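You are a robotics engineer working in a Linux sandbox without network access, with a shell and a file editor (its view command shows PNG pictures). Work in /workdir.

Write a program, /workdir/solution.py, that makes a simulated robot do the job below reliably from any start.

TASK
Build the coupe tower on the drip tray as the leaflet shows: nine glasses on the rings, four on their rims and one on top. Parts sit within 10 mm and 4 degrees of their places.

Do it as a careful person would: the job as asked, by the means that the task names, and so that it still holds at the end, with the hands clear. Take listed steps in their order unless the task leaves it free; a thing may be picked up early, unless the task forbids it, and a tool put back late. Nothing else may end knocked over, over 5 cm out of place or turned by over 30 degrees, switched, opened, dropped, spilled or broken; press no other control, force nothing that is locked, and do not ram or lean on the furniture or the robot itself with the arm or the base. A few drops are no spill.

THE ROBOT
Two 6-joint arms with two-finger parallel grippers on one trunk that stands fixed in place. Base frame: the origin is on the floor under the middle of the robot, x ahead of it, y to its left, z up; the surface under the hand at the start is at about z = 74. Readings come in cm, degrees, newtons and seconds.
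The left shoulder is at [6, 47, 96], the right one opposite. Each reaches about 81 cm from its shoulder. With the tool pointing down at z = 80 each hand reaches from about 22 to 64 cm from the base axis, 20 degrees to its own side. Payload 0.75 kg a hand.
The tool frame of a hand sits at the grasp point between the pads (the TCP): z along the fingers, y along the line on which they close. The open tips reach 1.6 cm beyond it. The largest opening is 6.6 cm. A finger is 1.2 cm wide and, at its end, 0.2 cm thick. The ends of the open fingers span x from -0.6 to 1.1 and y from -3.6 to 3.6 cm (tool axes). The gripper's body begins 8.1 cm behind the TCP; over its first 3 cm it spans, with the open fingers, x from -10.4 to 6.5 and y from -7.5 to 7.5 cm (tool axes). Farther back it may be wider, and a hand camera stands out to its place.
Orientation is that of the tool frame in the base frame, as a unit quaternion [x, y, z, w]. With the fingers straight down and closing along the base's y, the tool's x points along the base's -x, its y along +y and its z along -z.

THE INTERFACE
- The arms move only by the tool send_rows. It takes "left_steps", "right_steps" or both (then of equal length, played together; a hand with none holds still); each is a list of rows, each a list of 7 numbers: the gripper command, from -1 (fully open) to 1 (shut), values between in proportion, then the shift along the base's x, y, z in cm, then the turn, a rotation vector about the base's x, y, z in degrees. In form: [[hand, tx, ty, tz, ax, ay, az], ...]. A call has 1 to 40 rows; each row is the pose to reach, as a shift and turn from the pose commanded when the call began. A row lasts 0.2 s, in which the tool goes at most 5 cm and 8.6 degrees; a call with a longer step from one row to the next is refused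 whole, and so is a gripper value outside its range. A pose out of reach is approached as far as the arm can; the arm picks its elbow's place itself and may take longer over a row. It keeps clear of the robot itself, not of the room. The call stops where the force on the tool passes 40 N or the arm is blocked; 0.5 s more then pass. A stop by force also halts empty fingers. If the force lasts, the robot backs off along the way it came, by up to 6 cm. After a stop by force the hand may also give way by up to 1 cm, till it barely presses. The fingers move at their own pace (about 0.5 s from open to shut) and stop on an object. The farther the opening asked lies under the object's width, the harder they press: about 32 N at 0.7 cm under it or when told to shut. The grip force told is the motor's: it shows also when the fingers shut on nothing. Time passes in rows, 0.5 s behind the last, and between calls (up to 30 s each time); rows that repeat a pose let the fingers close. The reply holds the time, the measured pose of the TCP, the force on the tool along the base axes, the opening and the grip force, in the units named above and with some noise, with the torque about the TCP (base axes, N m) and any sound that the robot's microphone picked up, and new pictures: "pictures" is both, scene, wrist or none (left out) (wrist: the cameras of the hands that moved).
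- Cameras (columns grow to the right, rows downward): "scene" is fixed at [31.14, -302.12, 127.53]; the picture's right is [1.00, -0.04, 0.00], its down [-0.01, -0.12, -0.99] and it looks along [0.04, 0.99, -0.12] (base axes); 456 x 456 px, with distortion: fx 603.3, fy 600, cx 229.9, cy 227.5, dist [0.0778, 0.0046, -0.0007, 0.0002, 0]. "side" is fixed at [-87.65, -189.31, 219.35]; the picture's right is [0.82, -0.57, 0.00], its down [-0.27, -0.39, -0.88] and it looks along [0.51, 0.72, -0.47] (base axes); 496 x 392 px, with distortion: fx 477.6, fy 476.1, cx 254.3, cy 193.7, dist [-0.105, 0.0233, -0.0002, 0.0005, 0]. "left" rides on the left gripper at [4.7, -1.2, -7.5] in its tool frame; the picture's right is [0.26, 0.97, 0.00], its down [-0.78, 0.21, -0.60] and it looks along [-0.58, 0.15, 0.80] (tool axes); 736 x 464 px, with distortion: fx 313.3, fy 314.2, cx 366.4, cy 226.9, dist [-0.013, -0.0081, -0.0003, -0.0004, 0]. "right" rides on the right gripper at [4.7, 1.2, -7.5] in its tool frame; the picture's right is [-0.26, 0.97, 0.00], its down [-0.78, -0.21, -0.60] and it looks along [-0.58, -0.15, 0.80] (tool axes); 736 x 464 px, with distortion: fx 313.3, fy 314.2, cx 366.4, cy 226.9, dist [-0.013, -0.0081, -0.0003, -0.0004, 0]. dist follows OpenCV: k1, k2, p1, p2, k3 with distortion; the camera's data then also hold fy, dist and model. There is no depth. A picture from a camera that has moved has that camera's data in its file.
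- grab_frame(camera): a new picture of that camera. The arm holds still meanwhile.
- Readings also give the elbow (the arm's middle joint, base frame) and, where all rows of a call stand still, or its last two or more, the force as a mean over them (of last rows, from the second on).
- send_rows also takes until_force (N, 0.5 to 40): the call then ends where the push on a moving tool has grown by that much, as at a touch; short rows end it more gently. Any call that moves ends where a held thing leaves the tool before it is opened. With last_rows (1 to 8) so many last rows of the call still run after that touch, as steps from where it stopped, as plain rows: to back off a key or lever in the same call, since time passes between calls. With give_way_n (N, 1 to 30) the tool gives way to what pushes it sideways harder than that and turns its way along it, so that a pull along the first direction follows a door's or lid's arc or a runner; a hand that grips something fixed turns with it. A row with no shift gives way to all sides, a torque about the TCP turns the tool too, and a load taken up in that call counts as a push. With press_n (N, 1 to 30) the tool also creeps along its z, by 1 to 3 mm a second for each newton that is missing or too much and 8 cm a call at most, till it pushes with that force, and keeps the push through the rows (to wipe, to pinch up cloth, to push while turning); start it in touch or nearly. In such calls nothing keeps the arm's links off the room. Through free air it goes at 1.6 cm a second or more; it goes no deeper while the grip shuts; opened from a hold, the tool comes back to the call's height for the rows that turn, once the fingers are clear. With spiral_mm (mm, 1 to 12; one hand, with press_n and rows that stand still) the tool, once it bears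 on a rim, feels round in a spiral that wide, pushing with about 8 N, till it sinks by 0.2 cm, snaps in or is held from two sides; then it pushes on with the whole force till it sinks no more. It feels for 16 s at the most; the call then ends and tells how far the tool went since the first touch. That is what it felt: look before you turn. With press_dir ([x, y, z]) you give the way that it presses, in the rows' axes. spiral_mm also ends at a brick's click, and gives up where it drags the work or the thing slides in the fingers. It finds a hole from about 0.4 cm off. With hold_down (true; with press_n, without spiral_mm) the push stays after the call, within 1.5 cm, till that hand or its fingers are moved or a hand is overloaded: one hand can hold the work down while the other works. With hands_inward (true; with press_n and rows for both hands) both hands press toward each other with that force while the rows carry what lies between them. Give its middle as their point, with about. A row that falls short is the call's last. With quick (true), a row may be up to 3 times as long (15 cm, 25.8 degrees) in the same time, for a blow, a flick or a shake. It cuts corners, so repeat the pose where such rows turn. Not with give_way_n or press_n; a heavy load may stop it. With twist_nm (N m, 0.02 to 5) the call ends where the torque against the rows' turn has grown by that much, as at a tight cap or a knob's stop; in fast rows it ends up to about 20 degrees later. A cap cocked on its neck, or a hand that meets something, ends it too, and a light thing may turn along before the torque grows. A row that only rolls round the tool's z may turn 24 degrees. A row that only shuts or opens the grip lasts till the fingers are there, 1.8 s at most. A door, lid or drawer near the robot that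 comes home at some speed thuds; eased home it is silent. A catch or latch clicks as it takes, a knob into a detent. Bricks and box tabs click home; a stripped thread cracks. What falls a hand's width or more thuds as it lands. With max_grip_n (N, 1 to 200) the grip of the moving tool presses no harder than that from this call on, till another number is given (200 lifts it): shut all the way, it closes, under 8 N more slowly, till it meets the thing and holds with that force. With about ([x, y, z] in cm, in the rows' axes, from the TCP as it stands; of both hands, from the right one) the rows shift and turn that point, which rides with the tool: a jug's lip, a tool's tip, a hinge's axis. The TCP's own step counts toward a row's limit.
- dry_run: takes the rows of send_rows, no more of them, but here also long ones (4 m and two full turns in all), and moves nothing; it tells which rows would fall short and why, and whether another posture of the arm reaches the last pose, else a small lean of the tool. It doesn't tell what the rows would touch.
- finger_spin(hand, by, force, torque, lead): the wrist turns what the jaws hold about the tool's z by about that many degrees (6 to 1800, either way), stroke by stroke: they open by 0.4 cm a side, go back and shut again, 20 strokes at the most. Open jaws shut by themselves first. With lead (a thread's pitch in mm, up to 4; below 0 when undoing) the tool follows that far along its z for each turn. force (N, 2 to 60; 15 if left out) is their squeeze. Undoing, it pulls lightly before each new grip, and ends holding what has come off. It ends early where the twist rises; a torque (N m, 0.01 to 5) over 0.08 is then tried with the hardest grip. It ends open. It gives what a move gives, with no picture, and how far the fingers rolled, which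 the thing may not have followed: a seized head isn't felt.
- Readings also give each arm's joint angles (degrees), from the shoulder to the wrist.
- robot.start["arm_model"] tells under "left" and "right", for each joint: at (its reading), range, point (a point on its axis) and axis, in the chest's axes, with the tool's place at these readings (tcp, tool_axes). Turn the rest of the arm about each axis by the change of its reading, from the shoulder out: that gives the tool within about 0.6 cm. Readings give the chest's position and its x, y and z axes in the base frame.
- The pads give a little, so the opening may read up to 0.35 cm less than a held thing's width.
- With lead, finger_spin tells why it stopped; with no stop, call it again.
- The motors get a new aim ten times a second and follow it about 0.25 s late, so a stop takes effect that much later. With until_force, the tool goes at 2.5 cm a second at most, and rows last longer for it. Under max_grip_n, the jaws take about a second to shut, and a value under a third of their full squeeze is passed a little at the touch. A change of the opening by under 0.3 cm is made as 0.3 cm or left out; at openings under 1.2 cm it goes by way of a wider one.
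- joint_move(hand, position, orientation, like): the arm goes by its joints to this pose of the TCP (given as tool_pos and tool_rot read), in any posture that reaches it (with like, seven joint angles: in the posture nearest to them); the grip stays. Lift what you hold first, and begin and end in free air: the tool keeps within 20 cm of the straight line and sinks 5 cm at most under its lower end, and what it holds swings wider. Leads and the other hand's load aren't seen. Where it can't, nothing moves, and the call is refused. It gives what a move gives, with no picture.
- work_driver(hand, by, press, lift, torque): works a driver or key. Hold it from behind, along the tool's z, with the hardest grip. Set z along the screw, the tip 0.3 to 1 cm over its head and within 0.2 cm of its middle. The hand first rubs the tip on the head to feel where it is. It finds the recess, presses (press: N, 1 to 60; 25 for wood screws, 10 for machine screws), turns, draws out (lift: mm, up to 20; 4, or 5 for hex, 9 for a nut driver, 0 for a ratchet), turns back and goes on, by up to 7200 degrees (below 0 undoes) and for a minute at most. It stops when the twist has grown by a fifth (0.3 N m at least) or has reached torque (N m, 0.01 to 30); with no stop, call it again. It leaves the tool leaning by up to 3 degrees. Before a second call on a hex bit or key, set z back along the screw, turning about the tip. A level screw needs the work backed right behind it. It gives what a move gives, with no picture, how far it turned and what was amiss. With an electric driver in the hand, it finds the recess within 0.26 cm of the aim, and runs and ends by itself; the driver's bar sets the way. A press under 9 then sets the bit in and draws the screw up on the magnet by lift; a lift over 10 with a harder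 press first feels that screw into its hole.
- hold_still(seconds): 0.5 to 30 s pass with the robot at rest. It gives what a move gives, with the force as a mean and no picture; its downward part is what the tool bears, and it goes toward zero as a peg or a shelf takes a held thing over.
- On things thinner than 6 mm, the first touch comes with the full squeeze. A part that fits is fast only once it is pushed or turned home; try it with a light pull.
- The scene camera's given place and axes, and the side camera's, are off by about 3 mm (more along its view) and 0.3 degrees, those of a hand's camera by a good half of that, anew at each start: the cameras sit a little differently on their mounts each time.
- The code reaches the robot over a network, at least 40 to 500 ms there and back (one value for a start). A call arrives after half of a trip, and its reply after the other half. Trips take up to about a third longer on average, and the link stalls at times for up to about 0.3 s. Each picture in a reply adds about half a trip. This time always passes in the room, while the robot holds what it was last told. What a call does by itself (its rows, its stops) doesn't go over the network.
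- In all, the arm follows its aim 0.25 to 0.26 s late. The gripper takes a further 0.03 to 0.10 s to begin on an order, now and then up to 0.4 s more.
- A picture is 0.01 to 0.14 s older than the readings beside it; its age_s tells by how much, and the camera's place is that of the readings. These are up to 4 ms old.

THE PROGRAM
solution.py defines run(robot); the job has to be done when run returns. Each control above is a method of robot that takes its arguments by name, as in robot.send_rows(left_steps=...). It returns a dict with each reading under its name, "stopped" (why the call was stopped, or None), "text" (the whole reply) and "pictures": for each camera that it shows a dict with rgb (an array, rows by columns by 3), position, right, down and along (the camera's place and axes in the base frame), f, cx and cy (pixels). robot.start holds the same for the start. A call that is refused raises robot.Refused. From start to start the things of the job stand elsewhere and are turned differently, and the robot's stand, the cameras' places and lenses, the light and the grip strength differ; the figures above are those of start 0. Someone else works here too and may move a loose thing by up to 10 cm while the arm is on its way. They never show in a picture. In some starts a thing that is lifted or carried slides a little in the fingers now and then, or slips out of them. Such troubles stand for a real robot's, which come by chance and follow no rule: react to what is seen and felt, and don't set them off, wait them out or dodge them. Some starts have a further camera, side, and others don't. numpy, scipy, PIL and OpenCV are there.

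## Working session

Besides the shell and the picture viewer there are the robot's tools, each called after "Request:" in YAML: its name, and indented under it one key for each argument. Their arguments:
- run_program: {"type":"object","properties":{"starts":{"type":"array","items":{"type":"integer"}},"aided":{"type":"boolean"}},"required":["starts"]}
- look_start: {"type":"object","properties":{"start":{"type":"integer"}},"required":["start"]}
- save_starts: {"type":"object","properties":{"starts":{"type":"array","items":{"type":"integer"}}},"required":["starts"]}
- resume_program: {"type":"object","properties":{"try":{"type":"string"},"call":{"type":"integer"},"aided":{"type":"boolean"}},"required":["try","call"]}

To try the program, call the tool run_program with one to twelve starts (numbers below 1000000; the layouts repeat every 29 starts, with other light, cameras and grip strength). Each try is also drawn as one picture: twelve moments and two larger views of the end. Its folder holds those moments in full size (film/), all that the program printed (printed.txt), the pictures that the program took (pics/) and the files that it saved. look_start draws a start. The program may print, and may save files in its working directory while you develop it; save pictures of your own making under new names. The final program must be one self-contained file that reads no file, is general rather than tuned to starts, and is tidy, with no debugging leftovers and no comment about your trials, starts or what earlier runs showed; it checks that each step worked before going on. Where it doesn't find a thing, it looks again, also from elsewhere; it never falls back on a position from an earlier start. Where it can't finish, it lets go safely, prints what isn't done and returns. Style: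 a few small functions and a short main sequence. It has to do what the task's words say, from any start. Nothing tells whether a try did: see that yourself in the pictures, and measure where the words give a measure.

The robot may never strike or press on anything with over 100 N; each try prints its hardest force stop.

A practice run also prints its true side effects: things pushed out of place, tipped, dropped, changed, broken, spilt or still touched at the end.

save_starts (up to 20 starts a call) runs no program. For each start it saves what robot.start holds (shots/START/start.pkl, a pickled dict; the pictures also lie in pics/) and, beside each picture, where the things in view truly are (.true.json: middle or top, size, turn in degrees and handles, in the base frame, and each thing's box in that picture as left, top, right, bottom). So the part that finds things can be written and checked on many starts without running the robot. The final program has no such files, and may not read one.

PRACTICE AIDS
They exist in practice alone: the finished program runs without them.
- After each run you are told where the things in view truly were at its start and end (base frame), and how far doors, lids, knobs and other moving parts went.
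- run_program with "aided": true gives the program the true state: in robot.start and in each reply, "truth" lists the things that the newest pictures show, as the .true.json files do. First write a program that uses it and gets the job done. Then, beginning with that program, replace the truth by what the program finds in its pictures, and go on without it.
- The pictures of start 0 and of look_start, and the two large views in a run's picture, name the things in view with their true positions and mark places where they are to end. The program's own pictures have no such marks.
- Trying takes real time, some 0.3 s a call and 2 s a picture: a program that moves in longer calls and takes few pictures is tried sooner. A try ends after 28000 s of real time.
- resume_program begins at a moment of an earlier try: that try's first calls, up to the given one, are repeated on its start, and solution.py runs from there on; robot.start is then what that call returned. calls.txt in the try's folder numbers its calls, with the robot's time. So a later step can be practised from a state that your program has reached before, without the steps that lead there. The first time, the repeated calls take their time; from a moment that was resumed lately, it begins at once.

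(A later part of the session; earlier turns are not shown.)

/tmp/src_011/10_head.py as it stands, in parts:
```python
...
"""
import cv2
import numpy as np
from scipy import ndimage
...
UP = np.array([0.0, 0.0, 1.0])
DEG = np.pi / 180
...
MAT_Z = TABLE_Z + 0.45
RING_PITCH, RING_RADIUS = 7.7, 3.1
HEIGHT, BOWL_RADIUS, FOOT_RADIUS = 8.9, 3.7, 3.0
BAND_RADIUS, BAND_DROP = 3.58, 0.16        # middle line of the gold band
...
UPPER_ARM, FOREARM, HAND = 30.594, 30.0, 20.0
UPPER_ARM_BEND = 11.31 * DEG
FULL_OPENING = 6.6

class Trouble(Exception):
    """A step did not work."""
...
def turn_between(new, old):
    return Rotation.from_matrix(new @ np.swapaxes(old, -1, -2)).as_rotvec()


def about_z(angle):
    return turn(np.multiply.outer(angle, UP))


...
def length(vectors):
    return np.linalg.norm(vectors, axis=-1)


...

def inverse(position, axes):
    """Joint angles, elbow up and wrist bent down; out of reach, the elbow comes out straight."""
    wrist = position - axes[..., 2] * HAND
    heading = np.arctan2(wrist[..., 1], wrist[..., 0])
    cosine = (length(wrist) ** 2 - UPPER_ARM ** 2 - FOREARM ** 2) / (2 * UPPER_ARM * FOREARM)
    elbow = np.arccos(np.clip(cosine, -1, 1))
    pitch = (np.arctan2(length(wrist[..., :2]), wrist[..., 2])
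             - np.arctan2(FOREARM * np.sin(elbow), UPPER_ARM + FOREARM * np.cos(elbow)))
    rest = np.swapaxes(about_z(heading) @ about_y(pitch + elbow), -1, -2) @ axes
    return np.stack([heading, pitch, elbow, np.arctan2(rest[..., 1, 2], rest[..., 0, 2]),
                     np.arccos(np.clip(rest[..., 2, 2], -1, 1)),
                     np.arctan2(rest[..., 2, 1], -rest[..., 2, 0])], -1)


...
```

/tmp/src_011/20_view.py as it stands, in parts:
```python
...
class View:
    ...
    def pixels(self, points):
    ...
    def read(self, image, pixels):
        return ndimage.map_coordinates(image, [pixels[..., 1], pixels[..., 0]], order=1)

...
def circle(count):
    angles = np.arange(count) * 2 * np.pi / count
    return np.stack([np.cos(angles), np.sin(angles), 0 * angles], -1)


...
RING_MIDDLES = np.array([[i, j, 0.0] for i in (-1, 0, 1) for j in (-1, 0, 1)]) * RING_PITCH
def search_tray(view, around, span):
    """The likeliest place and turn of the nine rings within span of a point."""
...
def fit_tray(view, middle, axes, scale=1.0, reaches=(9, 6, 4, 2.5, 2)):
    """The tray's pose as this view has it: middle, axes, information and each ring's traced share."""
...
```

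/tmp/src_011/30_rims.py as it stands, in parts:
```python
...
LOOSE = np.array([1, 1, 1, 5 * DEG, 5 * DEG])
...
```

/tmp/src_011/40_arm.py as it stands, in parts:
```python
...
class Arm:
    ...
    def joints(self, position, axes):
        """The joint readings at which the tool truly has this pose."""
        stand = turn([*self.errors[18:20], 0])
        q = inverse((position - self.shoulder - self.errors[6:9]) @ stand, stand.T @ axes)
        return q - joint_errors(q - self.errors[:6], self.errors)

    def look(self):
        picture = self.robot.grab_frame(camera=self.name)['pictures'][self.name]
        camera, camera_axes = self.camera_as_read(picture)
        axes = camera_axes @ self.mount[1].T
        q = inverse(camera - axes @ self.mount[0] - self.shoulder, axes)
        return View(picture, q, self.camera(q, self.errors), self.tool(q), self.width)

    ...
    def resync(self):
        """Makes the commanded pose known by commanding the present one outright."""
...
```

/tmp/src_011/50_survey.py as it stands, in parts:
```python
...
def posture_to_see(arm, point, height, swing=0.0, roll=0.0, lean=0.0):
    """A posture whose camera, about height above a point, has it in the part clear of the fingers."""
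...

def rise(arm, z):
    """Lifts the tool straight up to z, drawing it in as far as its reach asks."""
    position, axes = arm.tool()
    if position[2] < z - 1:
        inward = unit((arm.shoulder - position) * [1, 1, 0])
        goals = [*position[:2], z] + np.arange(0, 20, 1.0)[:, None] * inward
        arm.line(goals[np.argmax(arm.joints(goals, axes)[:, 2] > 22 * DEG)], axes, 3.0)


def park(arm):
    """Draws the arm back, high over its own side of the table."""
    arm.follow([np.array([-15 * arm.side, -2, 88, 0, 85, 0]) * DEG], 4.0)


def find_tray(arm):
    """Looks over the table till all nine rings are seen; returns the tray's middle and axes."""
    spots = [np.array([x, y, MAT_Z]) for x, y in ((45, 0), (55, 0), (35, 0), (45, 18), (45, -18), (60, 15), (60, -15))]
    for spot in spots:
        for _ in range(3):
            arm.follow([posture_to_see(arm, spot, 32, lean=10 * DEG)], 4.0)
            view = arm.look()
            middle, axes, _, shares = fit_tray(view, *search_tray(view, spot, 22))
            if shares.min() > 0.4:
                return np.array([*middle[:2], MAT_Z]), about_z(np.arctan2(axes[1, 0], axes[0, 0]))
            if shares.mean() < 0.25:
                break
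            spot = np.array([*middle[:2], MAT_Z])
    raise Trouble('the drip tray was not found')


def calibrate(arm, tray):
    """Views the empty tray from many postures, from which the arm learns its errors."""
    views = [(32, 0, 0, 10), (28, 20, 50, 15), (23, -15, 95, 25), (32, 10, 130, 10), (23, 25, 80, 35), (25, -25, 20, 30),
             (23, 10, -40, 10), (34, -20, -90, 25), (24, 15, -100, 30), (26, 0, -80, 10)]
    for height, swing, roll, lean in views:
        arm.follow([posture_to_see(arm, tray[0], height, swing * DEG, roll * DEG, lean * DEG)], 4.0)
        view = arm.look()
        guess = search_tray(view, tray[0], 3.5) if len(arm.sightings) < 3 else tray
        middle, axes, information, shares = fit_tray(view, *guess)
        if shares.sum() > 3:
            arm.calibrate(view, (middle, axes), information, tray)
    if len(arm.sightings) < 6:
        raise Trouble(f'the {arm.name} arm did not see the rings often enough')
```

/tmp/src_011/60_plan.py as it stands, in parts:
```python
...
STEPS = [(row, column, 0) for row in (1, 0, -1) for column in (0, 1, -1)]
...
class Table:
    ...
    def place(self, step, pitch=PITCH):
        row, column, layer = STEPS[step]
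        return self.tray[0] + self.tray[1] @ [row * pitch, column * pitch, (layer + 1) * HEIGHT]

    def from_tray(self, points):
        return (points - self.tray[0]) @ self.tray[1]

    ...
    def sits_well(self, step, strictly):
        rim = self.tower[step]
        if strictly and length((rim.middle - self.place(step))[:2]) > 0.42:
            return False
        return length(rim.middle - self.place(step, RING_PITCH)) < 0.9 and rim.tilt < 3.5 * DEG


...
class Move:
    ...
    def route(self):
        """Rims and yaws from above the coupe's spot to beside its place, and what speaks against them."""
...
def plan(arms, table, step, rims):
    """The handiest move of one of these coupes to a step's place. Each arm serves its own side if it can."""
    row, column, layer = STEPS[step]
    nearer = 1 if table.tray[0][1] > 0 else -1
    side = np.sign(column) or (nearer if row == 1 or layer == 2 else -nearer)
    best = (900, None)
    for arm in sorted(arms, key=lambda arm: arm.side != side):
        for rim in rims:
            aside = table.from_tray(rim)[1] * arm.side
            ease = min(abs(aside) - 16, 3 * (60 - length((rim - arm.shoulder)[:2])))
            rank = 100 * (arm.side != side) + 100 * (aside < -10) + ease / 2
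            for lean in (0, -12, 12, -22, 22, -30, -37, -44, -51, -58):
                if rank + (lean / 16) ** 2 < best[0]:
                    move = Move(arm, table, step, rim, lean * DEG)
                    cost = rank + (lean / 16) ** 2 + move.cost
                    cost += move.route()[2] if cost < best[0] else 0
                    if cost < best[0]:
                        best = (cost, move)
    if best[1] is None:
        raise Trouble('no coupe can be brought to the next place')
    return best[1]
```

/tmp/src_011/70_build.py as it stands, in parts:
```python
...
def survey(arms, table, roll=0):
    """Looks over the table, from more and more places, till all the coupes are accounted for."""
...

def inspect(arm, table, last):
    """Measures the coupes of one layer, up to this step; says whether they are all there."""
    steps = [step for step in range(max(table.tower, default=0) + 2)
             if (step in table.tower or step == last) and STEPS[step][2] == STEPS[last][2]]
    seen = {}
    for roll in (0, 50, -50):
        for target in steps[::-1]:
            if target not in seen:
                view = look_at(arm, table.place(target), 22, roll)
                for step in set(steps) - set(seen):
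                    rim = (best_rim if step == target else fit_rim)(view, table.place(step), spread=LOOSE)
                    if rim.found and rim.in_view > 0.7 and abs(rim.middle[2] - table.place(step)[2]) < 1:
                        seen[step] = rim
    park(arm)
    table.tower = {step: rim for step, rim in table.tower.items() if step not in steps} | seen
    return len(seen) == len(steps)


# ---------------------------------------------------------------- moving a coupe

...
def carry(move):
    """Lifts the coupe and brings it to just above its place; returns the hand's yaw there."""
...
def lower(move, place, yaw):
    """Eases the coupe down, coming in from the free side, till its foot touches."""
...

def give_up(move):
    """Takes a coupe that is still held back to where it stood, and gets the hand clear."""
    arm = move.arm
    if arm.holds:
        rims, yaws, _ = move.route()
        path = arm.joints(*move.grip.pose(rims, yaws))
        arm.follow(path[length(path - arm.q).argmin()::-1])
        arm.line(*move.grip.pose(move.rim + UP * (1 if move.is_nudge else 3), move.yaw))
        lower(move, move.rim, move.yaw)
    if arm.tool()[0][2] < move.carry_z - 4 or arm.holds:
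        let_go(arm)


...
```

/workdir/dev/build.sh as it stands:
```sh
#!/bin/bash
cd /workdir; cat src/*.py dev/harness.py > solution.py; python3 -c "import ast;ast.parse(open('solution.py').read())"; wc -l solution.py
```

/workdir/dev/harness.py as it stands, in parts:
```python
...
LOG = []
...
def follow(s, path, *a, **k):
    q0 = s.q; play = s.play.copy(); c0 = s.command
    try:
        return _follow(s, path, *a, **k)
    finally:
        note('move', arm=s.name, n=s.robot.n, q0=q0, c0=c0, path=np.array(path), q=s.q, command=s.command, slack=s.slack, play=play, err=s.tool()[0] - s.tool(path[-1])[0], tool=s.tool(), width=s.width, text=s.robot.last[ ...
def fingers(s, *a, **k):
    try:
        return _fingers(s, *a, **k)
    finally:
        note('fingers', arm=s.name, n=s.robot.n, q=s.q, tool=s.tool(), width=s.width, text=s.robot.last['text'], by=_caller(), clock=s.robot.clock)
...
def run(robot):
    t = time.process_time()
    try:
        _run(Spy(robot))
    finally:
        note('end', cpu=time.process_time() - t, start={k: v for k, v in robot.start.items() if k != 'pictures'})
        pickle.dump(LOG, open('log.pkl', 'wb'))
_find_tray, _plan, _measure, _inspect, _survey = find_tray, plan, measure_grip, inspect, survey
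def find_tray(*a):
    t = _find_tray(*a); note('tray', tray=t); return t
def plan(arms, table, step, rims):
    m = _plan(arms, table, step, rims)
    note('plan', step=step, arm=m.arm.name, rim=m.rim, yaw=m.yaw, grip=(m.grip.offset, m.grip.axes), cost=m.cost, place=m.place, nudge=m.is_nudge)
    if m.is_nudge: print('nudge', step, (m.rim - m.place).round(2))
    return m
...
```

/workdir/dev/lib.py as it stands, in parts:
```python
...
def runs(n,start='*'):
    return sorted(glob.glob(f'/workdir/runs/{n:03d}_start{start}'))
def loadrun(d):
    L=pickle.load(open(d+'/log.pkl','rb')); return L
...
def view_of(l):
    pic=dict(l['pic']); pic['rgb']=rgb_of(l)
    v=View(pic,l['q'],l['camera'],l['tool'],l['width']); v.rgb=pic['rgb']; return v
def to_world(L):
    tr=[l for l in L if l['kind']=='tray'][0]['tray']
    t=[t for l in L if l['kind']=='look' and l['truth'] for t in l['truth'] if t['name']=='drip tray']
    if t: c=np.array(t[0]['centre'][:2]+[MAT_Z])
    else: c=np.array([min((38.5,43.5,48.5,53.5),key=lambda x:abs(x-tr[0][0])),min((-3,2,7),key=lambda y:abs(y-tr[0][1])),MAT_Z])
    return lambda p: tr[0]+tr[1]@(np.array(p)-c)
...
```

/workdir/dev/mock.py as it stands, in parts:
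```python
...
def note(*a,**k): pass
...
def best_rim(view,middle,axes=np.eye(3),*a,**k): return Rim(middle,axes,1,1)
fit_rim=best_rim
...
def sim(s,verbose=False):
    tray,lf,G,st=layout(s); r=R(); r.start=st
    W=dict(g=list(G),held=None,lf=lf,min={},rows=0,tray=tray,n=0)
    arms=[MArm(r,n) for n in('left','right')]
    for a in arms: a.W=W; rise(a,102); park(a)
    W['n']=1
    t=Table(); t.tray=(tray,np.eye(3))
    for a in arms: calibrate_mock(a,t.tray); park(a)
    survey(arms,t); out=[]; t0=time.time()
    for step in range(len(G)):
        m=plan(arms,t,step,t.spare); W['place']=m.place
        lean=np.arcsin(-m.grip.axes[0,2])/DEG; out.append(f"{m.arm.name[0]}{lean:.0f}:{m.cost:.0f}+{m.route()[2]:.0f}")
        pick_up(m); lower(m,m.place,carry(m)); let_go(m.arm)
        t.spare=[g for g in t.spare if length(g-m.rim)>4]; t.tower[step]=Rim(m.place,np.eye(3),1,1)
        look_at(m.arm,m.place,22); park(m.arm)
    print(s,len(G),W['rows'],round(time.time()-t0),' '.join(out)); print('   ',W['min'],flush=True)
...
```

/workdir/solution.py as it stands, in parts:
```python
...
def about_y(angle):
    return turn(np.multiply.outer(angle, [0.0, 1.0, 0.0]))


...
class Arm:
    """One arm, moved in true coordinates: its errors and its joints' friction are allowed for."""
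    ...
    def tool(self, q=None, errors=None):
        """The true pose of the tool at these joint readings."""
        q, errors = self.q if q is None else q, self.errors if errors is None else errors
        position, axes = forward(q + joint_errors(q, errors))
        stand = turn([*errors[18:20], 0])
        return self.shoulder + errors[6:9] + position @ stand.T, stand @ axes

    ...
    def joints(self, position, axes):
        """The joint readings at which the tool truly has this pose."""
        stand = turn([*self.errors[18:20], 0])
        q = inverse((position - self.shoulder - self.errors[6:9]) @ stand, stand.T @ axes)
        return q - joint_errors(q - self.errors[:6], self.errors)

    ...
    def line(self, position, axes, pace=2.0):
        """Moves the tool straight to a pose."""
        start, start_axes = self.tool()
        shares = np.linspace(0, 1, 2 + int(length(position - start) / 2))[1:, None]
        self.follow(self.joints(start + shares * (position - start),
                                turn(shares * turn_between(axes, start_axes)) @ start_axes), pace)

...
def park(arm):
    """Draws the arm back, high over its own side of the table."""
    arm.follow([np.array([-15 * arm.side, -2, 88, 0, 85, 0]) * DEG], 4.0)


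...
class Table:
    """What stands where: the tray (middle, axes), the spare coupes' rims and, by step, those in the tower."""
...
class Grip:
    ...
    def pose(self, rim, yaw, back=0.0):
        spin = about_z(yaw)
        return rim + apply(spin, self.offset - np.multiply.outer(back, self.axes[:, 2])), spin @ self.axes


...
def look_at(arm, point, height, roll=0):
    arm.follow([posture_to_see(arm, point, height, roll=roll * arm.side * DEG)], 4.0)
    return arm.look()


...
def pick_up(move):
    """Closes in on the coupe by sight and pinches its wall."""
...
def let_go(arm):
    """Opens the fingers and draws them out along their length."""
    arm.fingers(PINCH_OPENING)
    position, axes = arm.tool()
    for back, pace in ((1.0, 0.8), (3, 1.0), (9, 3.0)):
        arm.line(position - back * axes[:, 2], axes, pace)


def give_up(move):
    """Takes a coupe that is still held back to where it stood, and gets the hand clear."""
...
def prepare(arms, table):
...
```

```bash
cd /workdir/dev; cat > t17.py <<'EOF'
# when were coupes moved by someone else? and inspect errors against truth
from lib import *
import sys
for r in map(int,sys.argv[1:]):
  for d in runs(r):
    L=loadrun(d); W=to_world(L); known=None; p=None; E=[]
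    for i,l in enumerate(L):
        if l['kind']=='plan': p=l; k=0
        if l['kind']=='look' and l['by'][0]=='pick_up':
            T=[W(t['centre'])+UP*4.45 for t in l['truth'] if t['name']=='coupe']
            dist=min(length(t-p['rim']) for t in T) if T else 99
            if dist>0.8: print(d[-12:],'step',p['step'],'look no',k,'n',l['n'],'planned',p['rim'],'nearest',round(dist,1),'hand',l['tool'][0])
            k+=1
        if l['kind']=='look' and l['by'][1]=='inspect': last=l; truth=globals().get('truth',[])+[W(t['centre'])+UP*4.45 for t in l['truth'] if t['name']=='coupe']
        if l['kind']=='inspect':
            for s,rim in l['tower'].items():
                if STEPS[s][2]==STEPS[l['step']][2]:
                    t=min(truth,key=lambda t:length(t-rim['middle'])); E.append([*(rim['middle']-t),rim['tilt']/DEG,s==l['step']])
            truth=[]
    E=np.array(E); n=E[:,4]==1
    print(d[-12:],'inspect err new: std',E[n,:3].std(0),'maxxy',length(E[n,:2]).max().round(2),'| old: std',E[~n,:3].std(0),'maxxy',length(E[~n,:2]).max().round(2),'mean',E[:,:3].mean(0),'tilt max',E[:,3].max().round(1))
EOF
python3 t17.py 10 11
```

```text
s/010_start0 inspect err new: std [0.05 0.07 0.09] maxxy 0.22 | old: std [0.07 0.08 0.09] maxxy 0.27 mean [ 0.    0.01 -0.03] tilt max 2.7
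/010_start11 inspect err new: std [0.04 0.03 0.05] maxxy 0.1 | old: std [0.06 0.04 0.06] maxxy 0.16 mean [-0.02 -0.02 -0.05] tilt max 2.4
/010_start22 inspect err new: std [0.05 0.04 0.06] maxxy 0.15 | old: std [0.1  0.04 0.11] maxxy 0.28 mean [ 0.01 -0.02 -0.07] tilt max 2.8
s/010_start6 inspect err new: std [0.04 0.05 0.06] maxxy 0.15 | old: std [0.06 0.06 0.07] maxxy 0.27 mean [-0.   -0.01 -0.06] tilt max 2.6
s/011_start1 step 9 look no 1 n 419 planned [51.66 28.69 82.75] nearest 8.2 hand [50.3  24.58 87.03]
s/011_start1 inspect err new: std [0.05 0.04 0.1 ] maxxy 0.13 | old: std [0.06 0.04 0.09] maxxy 0.21 mean [-0.01 -0.02 -0.07] tilt max 2.3
/011_start12 step 1 look no 1 n 114 planned [27.74 19.94 82.68] nearest 5.2 hand [24.37 16.82 86.97]
/011_start12 inspect err new: std [0.05 0.03 0.07] maxxy 0.13 | old: std [0.07 0.05 0.07] maxxy 0.21 mean [-0.04 -0.02 -0.04] tilt max 2.8
s/011_start2 inspect err new: std [0.05 0.03 0.08] maxxy 0.12 | old: std [0.07 0.05 0.1 ] maxxy 0.27 mean [-0.01 -0.01 -0.08] tilt max 3.2
/011_start23 inspect err new: std [0.05 0.04 0.08] maxxy 0.16 | old: std [0.07 0.05 0.09] maxxy 0.26 mean [-0.04 -0.01 -0.04] tilt max 2.8
/011_start25 inspect err new: std [0.04 0.05 0.1 ] maxxy 0.14 | old: std [0.04 0.05 0.07] maxxy 0.15 mean [-0.05  0.02 -0.03] tilt max 2.1
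/011_start35 inspect err new: std [0.05 0.07 0.11] maxxy 0.23 | old: std [0.07 0.06 0.09] maxxy 0.2 mean [ 0.   -0.   -0.06] tilt max 3.3
s/011_start4 step 1 look no 1 n 114 planned [28.93 22.34 82.71] nearest 7.1 hand [25.88 19.33 86.77]
s/011_start4 inspect err new: std [0.03 0.03 0.06] maxxy 0.11 | old: std [0.07 0.04 0.08] maxxy 0.19 mean [-0.01  0.   -0.08] tilt max 3.2
/011_start40 inspect err new: std [0.05 0.05 0.07] maxxy 0.11 | old: std [0.07 0.06 0.08] maxxy 0.22 mean [-0.01  0.01 -0.07] tilt max 3.1
s/011_start5 step 5 look no 1 n 312 planned [ 23.05 -16.9   82.68] nearest 9.5 hand [ 19.37 -14.54  86.72]
s/011_start5 inspect err new: std [0.05 0.07 0.07] maxxy 0.16 | old: std [0.05 0.05 0.09] maxxy 0.18 mean [ 0.01 -0.01 -0.05] tilt max 2.4
/011_start51 inspect err new: std [0.05 0.04 0.09] maxxy 0.13 | old: std [0.08 0.04 0.1 ] maxxy 0.22 mean [-0.   -0.03 -0.07] tilt max 2.9
s/011_start7 step 4 look no 1 n 213 planned [27.45 25.73 82.6 ] nearest 6.8 hand [24.51 22.6  86.98]
s/011_start7 inspect err new: std [0.03 0.03 0.06] maxxy 0.09 | old: std [0.07 0.04 0.09] maxxy 0.22 mean [-0.01 -0.01 -0.08] tilt max 2.9
s/011_start8 step 7 look no 1 n 347 planned [37.68 33.86 82.81] nearest 5.2 hand [36.16 29.7  86.97]
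s/011_start8 inspect err new: std [0.05 0.05 0.07] maxxy 0.13 | old: std [0.08 0.04 0.09] maxxy 0.2 mean [-0.01  0.01 -0.09] tilt max 2.7
```

```bash
cd /workdir; cat > dev/e6.py <<'EOF'

def _run(robot):
    arms, table = [Arm(robot, 'left'), Arm(robot, 'right')], Table()
    prepare(arms, table)
    def truth(tag):
        T = robot.grab_frame(camera='scene')['truth']
        print(tag, [(t['name'][:5], t['centre'], t.get('tilt')) for t in T if t['name'] == 'drip tray' or t['name'] == 'coupe' and t.get('tilt', 0) > 3])
    arm = arms[0]
    arm.fingers(0)
    down = about_y(np.pi)
    p = table.tray[0] + [-10, 5, 0]
    arm.follow([arm.joints(p + UP * 12, down)])
    arm.line(p + UP * 2.0, down, 1.0)
    try:
        arm.line(p + UP * 2.0 + [-5, 0, 0], down, 0.5)
    except Trouble as t:
        print(t)
    print('tool', arm.tool()[0] - p, robot.last['left_wrist_force'])
    arm.line(arm.tool()[0] + [0.5, 0, 15], down, 2.0)
    park(arm); truth('pushed')
    for k, h in enumerate((3, 5, 7, 9, 11.5, 11.5)):
        move = plan(arms, table, 4 + k % 2, table.spare)
        try:
            pick_up(move)
            move.arm.line(*move.grip.pose(move.rim + UP * h, move.yaw))
            move.arm.fingers(0.9)
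            print('drop', h, move.rim.round(1), robot.last['text'][-120:] if 'sound' in robot.last['text'] or 'heard' in robot.last['text'] else '')
            let_go(move.arm)
        except Trouble as t:
            print(t); give_up(move)
        look_at(move.arm, move.rim, 28)
        T = [t for t in robot.last['truth'] if t['name'].startswith('coupe')]
        print('   ', min(((t['name'], t['centre'], t['tilt']) for t in T), key=lambda t: length(np.array(t[1]) - move.rim)))
        table.spare = [r for r in table.spare if length(r - move.rim) > 4]
        park(move.arm)
    truth('end')
EOF
cat src/*.py dev/harness.py dev/e6.py > solution.py
```

```text
(no output)
```

Request:
run_program:
  starts: [23,25]
  aided: true

```text
start 23: the program ran to its end; ended at 252 s after 200 calls; force stops 0; side effects: none; picture: runs/012_start23/film.png
truly, at the start (base frame, cm): coupe middle [30.9, 26.8, 78.4], turned 97.0 degrees; coupe middle [67.1, 29.8, 78.4], turned 83.0 degrees; coupe middle [50.3, 20.7, 78.4], turned 93.0 degrees; coupe middle [30.1, 44.6, 78.4], turned -154.0 degrees; coupe middle [43.9, 31.7, 78.4], turned 76.0 degrees; coupe middle [56.8, 30.7, 78.4], turned 90.0 degrees; coupe middle [57.5, 41.5, 78.4], turned 87.0 degrees; coupe middle [28.1, -16.4, 78.4], turned 87.0 degrees; coupe middle [38.0, -16.3, 78.4], turned 88.0 degrees; coupe middle [50.4, -16.5, 78.4], turned 95.0 degrees; coupe middle [36.1, -26.0, 78.4], turned 87.0 degrees; coupe middle [47.2, -26.8, 78.4], turned 96.0 degrees; coupe middle [62.8, -30.5, 78.4], turned 104.0 degrees; coupe middle [31.3, -39.6, 78.4], turned 131.0 degrees; drip tray middle [43.5, 2.0, 74.8], turned -90.0 degrees; tower leaflet middle [70.0, -0.4, 87.3], turned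 -95.0 degrees
truly, at the end (base frame, cm): coupe middle [33.4, 20.3, 78.4], turned 97.0 degrees; coupe middle [67.0, 29.4, 78.4], turned 62.0 degrees; coupe middle [46.5, 26.9, 77.3], turned 52.0 degrees; coupe middle [30.1, 44.6, 78.4], turned -154.0 degrees; coupe middle [42.9, 33.4, 78.4], turned 75.0 degrees; coupe middle [56.8, 30.7, 78.4], turned 90.0 degrees; coupe middle [57.5, 41.5, 78.4], turned 87.0 degrees; coupe middle [27.5, -17.0, 78.4], turned 132.0 degrees; coupe middle [37.1, -17.4, 78.4], turned 90.0 degrees; coupe middle [51.3, -17.0, 78.4], turned 78.0 degrees; coupe middle [36.2, -26.7, 78.4], turned 86.0 degrees; coupe middle [47.1, -27.0, 78.4], turned 96.0 degrees; coupe middle [62.8, -30.5, 78.4], turned 104.0 degrees; coupe middle [31.3, -39.6, 78.4], turned 131.0 degrees; absinthe glass middle [41.2, -52.5, 79.0], turned 90.0 degrees; absinthe glass middle [31.7, -52.5, 79.0], turned 90.0 degrees
survey 12 views 14 spare
tool [-3.8195725   0.37171988  1.89549184] [13.9, -8.0, -2.4]
pushed []
drop 3 [66.7 29.3 82.8] 
    ('coupe', [67.0, 29.4, 78.4], 0)
drop 5 [ 38.9 -17.6  82.8] 
    ('coupe', [35.5, -18.4, 79.3], 35)
drop 7 [50.1 19.7 82.8] 
    ('coupe', [46.5, 26.9, 77.3], 84)
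drop 9 [ 28.3 -18.   82.8] 
    ('coupe', [27.5, -17.0, 78.4], 0)
a coupe is not where it was
    ('coupe', [33.4, 20.3, 78.4], 0)
drop 11.5 [ 51.2 -17.4  82.8]  -180.0]
chest position: [-0.0, -0.02, 96.0]
chest axes: [[1.0, 0.0, 0.0], [0.0, 1.0, 0.0], [0.0, 0.0, 1.0]]
heard: thud
    ('coupe', [51.3, -17.0, 78.4], 0)
end [('coupe', [46.5, 26.9, 77.3], 84)]

start 25: the program ran to its end; ended at 266 s after 212 calls; force stops 0; side effects: none; picture: runs/012_start25/film.png
truly, at the start (base frame, cm): coupe middle [28.0, 26.0, 78.4], turned 103.0 degrees; coupe middle [47.5, 45.7, 78.4], turned -107.0 degrees; coupe middle [39.6, 25.7, 78.4], turned 89.0 degrees; coupe middle [30.5, 37.0, 78.4], turned 88.0 degrees; coupe middle [41.3, 35.7, 78.4], turned 90.0 degrees; coupe middle [58.2, 39.3, 78.4], turned 79.0 degrees; coupe middle [33.3, 46.6, 78.4], turned -173.0 degrees; coupe middle [26.0, -11.4, 78.4], turned 92.0 degrees; coupe middle [35.6, -11.4, 78.4], turned 85.0 degrees; coupe middle [46.4, -10.9, 78.4], turned 88.0 degrees; coupe middle [32.0, -21.9, 78.4], turned 90.0 degrees; coupe middle [41.9, -25.4, 78.4], turned 82.0 degrees; coupe middle [53.3, -25.0, 78.4], turned 123.0 degrees; coupe middle [29.6, -35.7, 78.4], turned 23.0 degrees; drip tray middle [38.5, 7.0, 74.8], turned -90.0 degrees; tower leaflet middle [65.0, 8.0, 87.3], turned -88.0 degrees
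truly, at the end (base frame, cm): coupe middle [27.7, 26.2, 78.4], turned 108.0 degrees; coupe middle [47.5, 45.7, 78.4], turned -107.0 degrees; coupe middle [40.3, 25.0, 78.4], turned 93.0 degrees; coupe middle [28.2, 39.4, 78.4], turned -77.0 degrees; coupe middle [33.6, 31.0, 77.2], turned -88.0 degrees; coupe middle [58.2, 39.3, 78.4], turned 79.0 degrees; coupe middle [33.3, 46.6, 78.4], turned -173.0 degrees; coupe middle [24.8, -11.5, 78.4], turned 89.0 degrees; coupe middle [34.1, -12.3, 78.4], turned 73.0 degrees; coupe middle [43.5, -5.3, 77.5], turned 42.0 degrees; coupe middle [32.0, -21.9, 78.4], turned 90.0 degrees; coupe middle [41.9, -25.4, 78.4], turned 82.0 degrees; coupe middle [53.3, -25.0, 78.4], turned 123.0 degrees; coupe middle [29.6, -35.7, 78.4], turned 23.0 degrees; absinthe glass middle [36.2, -47.5, 79.0], turned 90.0 degrees; absinthe glass middle [26.7, -47.5, 79.0], turned 90.0 degrees
survey 12 views 14 spare
tool [-3.71888786  0.03015144  2.08586778] [14.7, -7.6, 0.1]
pushed []
drop 3 [38.3 25.  82.9] 
    ('coupe', [40.3, 25.0, 78.4], 0)
drop 5 [ 44.6 -11.5  82.8] 
    ('coupe', [43.5, -5.3, 77.5], 82)
drop 7 [26.7 25.5 82.9] 
    ('coupe', [27.7, 26.4, 78.4], 0)
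drop 9 [ 33.8 -11.9  82.8] 
    ('coupe', [34.1, -12.3, 78.4], 0)
drop 11.5 [40.1 35.  82.8]  -160.0]
chest position: [-0.0, 0.01, 96.01]
chest axes: [[1.0, 0.0, 0.0], [0.0, 1.0, 0.0], [0.0, 0.0, 1.0]]
heard: thud
    ('coupe', [33.6, 31.0, 77.2], 86)
drop 11.5 [ 23.1 -11.9  82.8]  -180.0]
chest position: [-0.0, 0.01, 96.01]
chest axes: [[1.0, 0.0, 0.0], [0.0, 1.0, 0.0], [0.0, 0.0, 1.0]]
heard: thud
    ('coupe', [24.8, -11.5, 78.4], 0)
end [('coupe', [33.6, 31.0, 77.2], 86), ('coupe', [43.5, -5.3, 77.5], 82)]
```

```bash
cd /workdir/dev; python3 - <<'EOF'
from lib import *
ims=[]
for d in runs(12):
    L=loadrun(d); print(d)
    tr=[l for l in L if l['kind']=='tray'][0]['tray']
    print([(l['n'],t['centre'],t['yaw']) for l in L if l['kind']=='look' and l['truth'] for t in l['truth'] if t['name']=='drip tray'][-6:])
    for l in L:
        if l['kind']=='look' and l['n']>85 and l['by'][0]=='look_at':
            v=view_of(l); im=v.rgb.copy()
            for p in v.pixels(tr[0]+(RING_MIDDLES[:,None]+RING_RADIUS*circle(24)).reshape(-1,3)@tr[1].T):
                if abs(p).max()<3000: cv2.circle(im,tuple(p.astype(int)),1,(255,0,0),-1)
            T=[t for t in l['truth'] if t['name']=='coupe' and t['tilt']>20]
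            if T: ims.append(im); print(l['n'],T[0])
ims=ims[:6]
while len(ims)%2: ims.append(ims[0]*0)
cv2.imwrite('v.png',np.vstack([np.hstack(ims[i:i+2]) for i in range(0,len(ims),2)])[...,::-1])
EOF
```

```text
/workdir/runs/012_start23
[(171, [40.9, 2.3, 74.8], -88.0), (182, [40.9, 2.3, 74.8], -88.0), (184, [40.9, 2.3, 74.8], -88.0), (186, [40.9, 2.3, 74.8], -88.0), (189, [40.9, 2.3, 74.8], -88.0), (198, [40.9, 2.3, 74.8], -88.0)]
122 {'name': 'coupe', 'centre': [35.5, -18.4, 79.3], 'size': [7.4, 7.4, 8.9], 'yaw': 94.0, 'tilt': 35, 'foot_top_z': [72.7, 85.9]}
143 {'name': 'coupe', 'centre': [46.5, 26.9, 77.3], 'size': [7.4, 7.4, 8.9], 'yaw': 52.0, 'tilt': 84, 'foot_top_z': [72.4, 82.3]}
164 {'name': 'coupe', 'centre': [46.5, 26.9, 77.3], 'size': [7.4, 7.4, 8.9], 'yaw': 52.0, 'tilt': 84, 'foot_top_z': [72.4, 82.3]}
177 {'name': 'coupe', 'centre': [46.5, 26.9, 77.3], 'size': [7.4, 7.4, 8.9], 'yaw': 52.0, 'tilt': 84, 'foot_top_z': [72.4, 82.3]}
198 {'name': 'coupe', 'centre': [46.5, 26.9, 77.3], 'size': [7.4, 7.4, 8.9], 'yaw': 52.0, 'tilt': 84, 'foot_top_z': [72.4, 82.3]}
/workdir/runs/012_start25
[(180, [35.7, 7.4, 74.8], -88.0), (194, [35.7, 7.4, 74.8], -88.0), (196, [35.7, 7.4, 74.8], -88.0), (198, [35.7, 7.4, 74.8], -88.0), (201, [35.7, 7.4, 74.8], -88.0), (210, [35.7, 7.4, 74.8], -88.0)]
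126 {'name': 'coupe', 'centre': [43.5, -5.3, 77.5], 'size': [7.4, 7.4, 8.9], 'yaw': 42.0, 'tilt': 82, 'foot_top_z': [71.8, 83.3]}
147 {'name': 'coupe', 'centre': [43.5, -5.3, 77.5], 'size': [7.4, 7.4, 8.9], 'yaw': 42.0, 'tilt': 82, 'foot_top_z': [71.8, 83.3]}
168 {'name': 'coupe', 'centre': [43.5, -5.3, 77.5], 'size': [7.4, 7.4, 8.9], 'yaw': 42.0, 'tilt': 82, 'foot_top_z': [71.8, 83.3]}
189 {'name': 'coupe', 'centre': [33.6, 31.0, 77.2], 'size': [7.4, 7.4, 8.9], 'yaw': -88.0, 'tilt': 86, 'foot_top_z': [72.4, 82.1]}
210 {'name': 'coupe', 'centre': [33.6, 31.0, 77.2], 'size': [7.4, 7.4, 8.9], 'yaw': -88.0, 'tilt': 86, 'foot_top_z': [72.4, 82.1]}
```

View /workdir/dev/v.png

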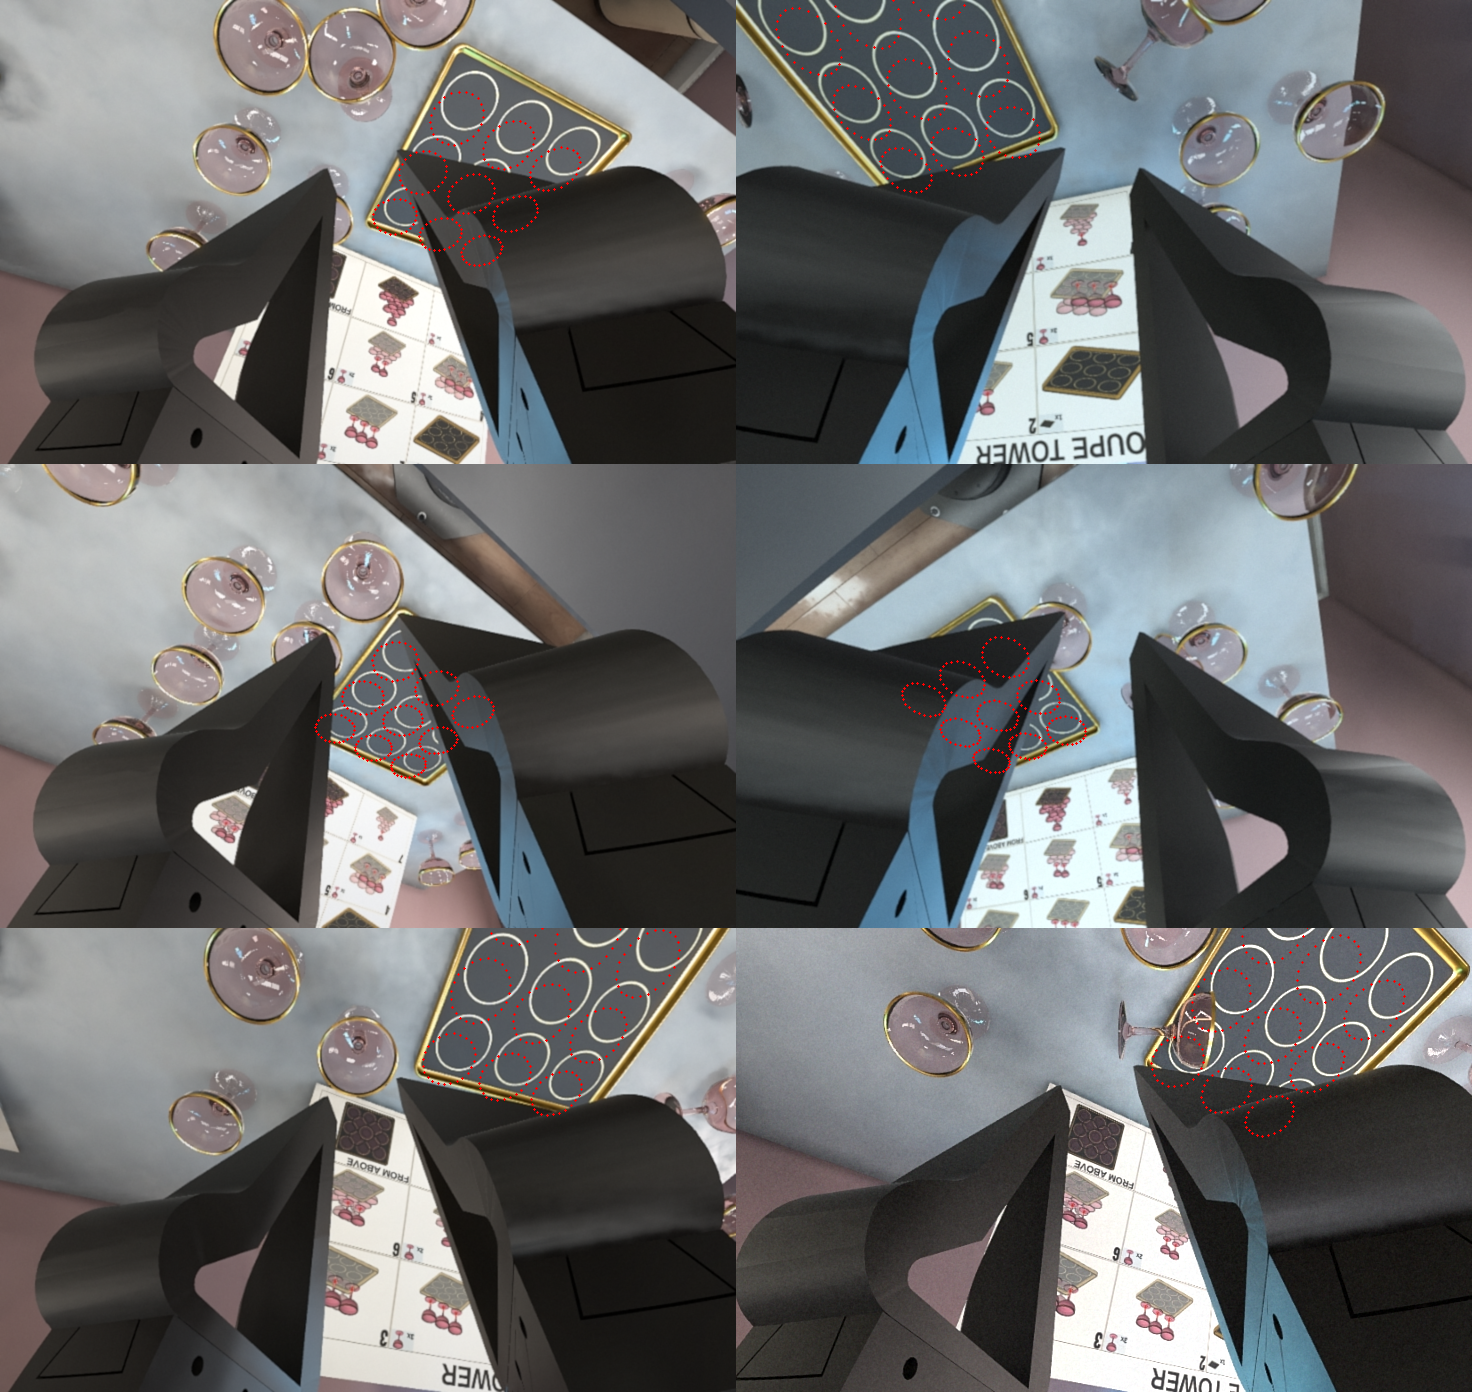

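```bash
cd /workdir
python3 - <<'EOF'
def sub(p,a,b,n=1):
    s=open(p).read(); assert s.count(a)>=1,(p,a); open(p,'w').write(s.replace(a,b))
sub('src/10_head.py','''def inverse(position, axes):
    """Joint angles, elbow up and wrist bent down; out of reach, the elbow comes out straight."""''','''def inverse(position, axes, least_elbow=0.0):
    """Joint angles, elbow up and wrist bent down; out of reach, the arm stretches toward the pose."""''')
sub('src/10_head.py','elbow = np.arccos(np.clip(cosine, -1, 1))','elbow = np.arccos(np.clip(cosine, -1, np.cos(least_elbow)))')
sub('src/10_head.py','UPPER_ARM_BEND = 11.31 * DEG\n','')
sub('src/10_head.py','HEIGHT, BOWL_RADIUS, FOOT_RADIUS = 8.9, 3.7, 3.0','HEIGHT, BOWL_RADIUS = 8.9, 3.7')
sub('src/10_head.py','import cv2\n','from contextlib import suppress\n\nimport cv2\n')
sub('src/40_arm.py','@ stand, stand.T @ axes)','@ stand, stand.T @ axes, 12 * DEG)')
s=open('src/50_survey.py').read()
s=s[:s.index('def rise(')]+'''def park(arm):
    """Draws the arm back, high over its own side of the table."""
    arm.follow([np.array([-15 * arm.side, -2, 88, 0, 85, 0]) * DEG], 4.0)


def find_tray(arm, around):
    """Looks about a point till the rings are seen; returns the tray's middle and axes."""
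    for x, y in ((0, 0), (10, 0), (-10, 0), (0, 18), (0, -18), (15, 15), (15, -15)):
        spot = around + [x, y, 0]
        for _ in range(3):
            arm.follow([posture_to_see(arm, spot, 32, lean=10 * DEG)], 4.0)
            view = arm.look()
            middle, axes, _, shares = fit_tray(view, *search_tray(view, spot, 22))
            spot = np.array([*middle[:2], MAT_Z])
            if (shares > 0.4).sum() >= 7:
                return spot, about_z(np.arctan2(axes[1, 0], axes[0, 0]))
            if shares.mean() < 0.25:
                break
    raise Trouble('the drip tray was not found')


def tray_stays(arm, table):
    """Says whether the tray is still where it was; if not, its new place is taken."""
    middle, axes = find_tray(arm, table.tray[0])
    if length(middle - table.tray[0]) < 0.5 and length(turn_between(axes, table.tray[1])) < 2 * DEG:
        return True
    table.tray, table.tower = (middle, axes), {}
    return False


def calibrate(arm, table):
    """Views the empty tray from many postures, from which the arm learns its errors; says whether it did."""
    views = [(32, 0, 0, 10), (28, 20, 50, 15), (23, -15, 95, 25), (32, 10, 130, 10), (23, 25, 80, 35),
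             (25, -25, 20, 30), (23, 10, -40, 10), (34, -20, -90, 25), (24, 15, -100, 30), (26, 0, -80, 10)]
    for height, swing, roll, lean in views:
        arm.follow([posture_to_see(arm, table.tray[0], height, swing * DEG, roll * DEG, lean * DEG)], 4.0)
        view = arm.look()
        guess = search_tray(view, table.tray[0], 3.5) if len(arm.sightings) < 3 else table.tray
        middle, axes, information, shares = fit_tray(view, *guess)
        if shares.sum() > 3:
            arm.calibrate(view, (middle, axes), information, table.tray)
    done = len(arm.sightings) >= 6 and tray_stays(arm, table)
    park(arm)
    return done
'''
open('src/50_survey.py','w').write(s)
sub('src/60_plan.py','''        rim = self.tower[step]
        if strictly and length((rim.middle - self.place(step))[:2]) > 0.42:
            return False
        return length(rim.middle - self.place(step, RING_PITCH)) < 0.9 and rim.tilt < 3.5 * DEG''','''        """Whether a step's coupe is within the task's limits or, strictly, also leaves its neighbours room."""
        rim = self.tower.get(step)
        if rim is None or strictly and length((rim.middle - self.place(step))[:2]) > 0.42:
            return False
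        return length(rim.middle - self.place(step, RING_PITCH)) < 0.9 and rim.tilt < 4 * DEG''')
s=open('src/70_build.py').read()
a,b=s.index('def inspect('),s.index('# ---------------------------------------------------------------- moving a coupe')
s=s[:a]+'''def inspect(arm, table, last):
    """Measures the coupe just set down, and any of its layer that has stirred; says whether all are there."""
    steps = [last] + [step for step in table.tower if step != last and STEPS[step][2] == STEPS[last][2]]
    before = {step: table.tower.pop(step, None) for step in steps}
    for roll, target in product((0, 50, -50), steps):
        if target not in table.tower:
            view = look_at(arm, table.place(target), 22, roll)
            rim = best_rim(view, table.place(target), spread=LOOSE)
            if rim.found and rim.in_view > 0.7 and abs(rim.middle[2] - table.place(target)[2]) < 1:
                table.tower[target] = rim
            for step in set(steps[1:]) - set(table.tower):
                rim = fit_rim(view, before[step].middle)
                if rim.found and length(rim.middle - before[step].middle) < 0.3:
                    table.tower[step] = before[step]
    park(arm)
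    return all(step in table.tower for step in steps)


'''+s[b:]
a=s.index('def give_up(')
s=s[:a]+'''def take_back(move):
    """Retraces the route with a coupe that is still held, and lowers it where it stood."""
    arm = move.arm
    path = arm.joints(*move.grip.pose(*move.route()[:2]))
    arm.follow(path[length(path - arm.q).argmin()::-1])
    arm.line(*move.grip.pose(move.rim + UP * (1 if move.is_nudge else 3), move.yaw))
    lower(move, move.rim, move.yaw)


def bring(move):
    """Makes one move; says whether it went through. Either way it ends with an empty hand."""
    try:
        pick_up(move)
        lower(move, move.place, carry(move))
        return True
    except Trouble as trouble:
        print(f'Trying again: {trouble}.')
        for _ in range(3):
            with suppress(Trouble):
                if move.arm.holds:
                    take_back(move)
                break
        return False
    finally:
        let_go(move.arm)


# ---------------------------------------------------------------- the job

def prepare(arms, table):
    """Gets the hands up, finds the tray and calibrates both arms on it."""
    for arm in arms:
        arm.resync()
        position, axes = arm.tool()
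        arm.line(np.maximum(position, [-np.inf, -np.inf, 102]), axes, 3.0)
        park(arm)
    for _ in range(3):
        for arm in arms:
            arm.errors, arm.sightings = 0 * arm.errors, []
        table.tray = find_tray(arms[0], np.array([45, 0, MAT_Z]))
        if all(calibrate(arm, table) for arm in arms):
            return
    raise Trouble('the arms could not be calibrated on the rings')


def build(arms, table):
    """Fills the places in the leaflet's order, and resets any coupe that does not sit well."""
    tries, step = [0] * len(STEPS), 0
    while wrong := [s for s in range(len(STEPS)) if not table.sits_well(s, strictly=s == step and tries[s] < 3)]:
        step = wrong[0]
        if tries[step] == 6:
            raise Trouble(f'coupe {step + 1} could not be set in its place')
        tries[step] += 1
        move = plan(arms, table, step, [table.tower[step].middle] if step in table.tower else table.spare)
        went_well = bring(move)
        table.spare = [rim for rim in table.spare if length(rim - move.rim) > 4]
        if not went_well:
            park(move.arm)
        if step == 0 and len(table.tower) < 2:
            went_well &= tray_stays(move.arm, table)
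        if not (inspect(move.arm, table, step) and went_well):
            survey(arms, table, roll=-20 * (tries[step] - 1) % 60)


def run(robot):
    arms, table = [Arm(robot, 'left'), Arm(robot, 'right')], Table()
    try:
        prepare(arms, table)
        survey(arms, table)
        build(arms, table)
        print('The tower stands.')
    except (Trouble, robot.Refused) as trouble:
        print(f'Not done: {trouble}. {len(table.tower)} of {len(STEPS)} coupes are in the tower.')
        for arm in arms:
            with suppress(Trouble, robot.Refused):
                let_go(arm)
                park(arm)
'''
open('src/70_build.py','w').write(s)
sub('src/10_head.py','from contextlib import suppress\n','from contextlib import suppress\nfrom itertools import product\n')
# mock
sub('dev/mock.py','for a in arms: a.W=W; rise(a,102); park(a)','for a in arms: a.W=W; p,ax=a.tool(); a.line(np.maximum(p,[-999,-999,102]),ax); park(a)')
sub('dev/harness.py','''def find_tray(*a):
    t = _find_tray(*a); note('tray', tray=t); return t''','''def find_tray(*a):
    i = len(LOG); t = _find_tray(*a); note('tray', tray=t)
    if len(LOG) - i > 3: print('tray looks', (len(LOG) - i) // 2)
    return t''')
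EOF
dev/build.sh; cd dev; python3 mock.py 6 | cut -c1-250; python3 - <<'EOF'
from lib import *
# tilt error of direct inspect views
E=[]
for d in runs(11):
    L=loadrun(d)
    E+=[l['tower'][l['step']]['tilt']/DEG for l in L if l['kind']=='inspect' and l['step'] in l['tower']]
print(np.percentile(E,[50,90,99,100]))
EOF
```

```text
958 solution.py
6 14 1437 3 l0:0+0 l0:0+0 r-37:12+0 r-30:0+0 l0:0+0 r0:0+0 r0:0+0 l0:0+0 r0:-0+0 l0:0+0 r-30:0+0 l0:0+0 r0:0+0 l-51:16+2
    {'tip': (1.8, 'lower', 7), 'body': (3.2, 'lower', 2), 'leaf': (5.6, 'pick_up', 13), 'joint': (5.9, 'carry', 13), 'gleaf': (5.4, 'lower', 2), 'glass': (2.1, 'carry', 1)}
[0.81 1.65 2.25 2.68]
```

```bash
cd /workdir; python3 - <<'EOF'
def sub(p,a,b,n=1):
    s=open(p).read(); assert s.count(a)>=1,(p,a); open(p,'w').write(s.replace(a,b))
sub('src/60_plan.py','''    best = (900, None)
''','''    in_the_way = [rim for rim in rims if np.abs(table.from_tray(rim)[:2]).max() < RING_PITCH + 2 * BOWL_RADIUS]
    if in_the_way:
        rims = [min(in_the_way, key=lambda rim: length(rim - table.place(step)))]
    best = (900, None)
''')
sub('dev/harness.py','''        note('end',''','''        score(robot)
        note('end',''')
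open('dev/harness.py','a').write('''
def score(robot):
    T = robot.grab_frame(camera='scene').get('truth')
    if not T: return
    trays = [t for l in LOG if l['kind'] == 'look' and l['truth'] for t in l['truth'] if t['name'] == 'drip tray']
    C = [t for t in T if t['name'] == 'coupe']; note('final', truth=T)
    if not trays or not C: return
    c = np.array(trays[-1]['centre'][:2] + [74.45]); R = about_z((trays[-1]['yaw'] + 90) * DEG)
    P = np.array([c + R @ [r * 7.7, k * 7.7, l * 8.9 + 4.45] for r, k, l in STEPS])
    e = length(P[:, None] - np.array([t['centre'] for t in C])).min(1)
    print('SCORE', len(C), 'worst', e.max().round(2), 'tilt', max(t['tilt'] for t in C), 'tray', trays[-1]['centre'])
''')
EOF
dev/build.sh
```

```text
973 solution.py
```

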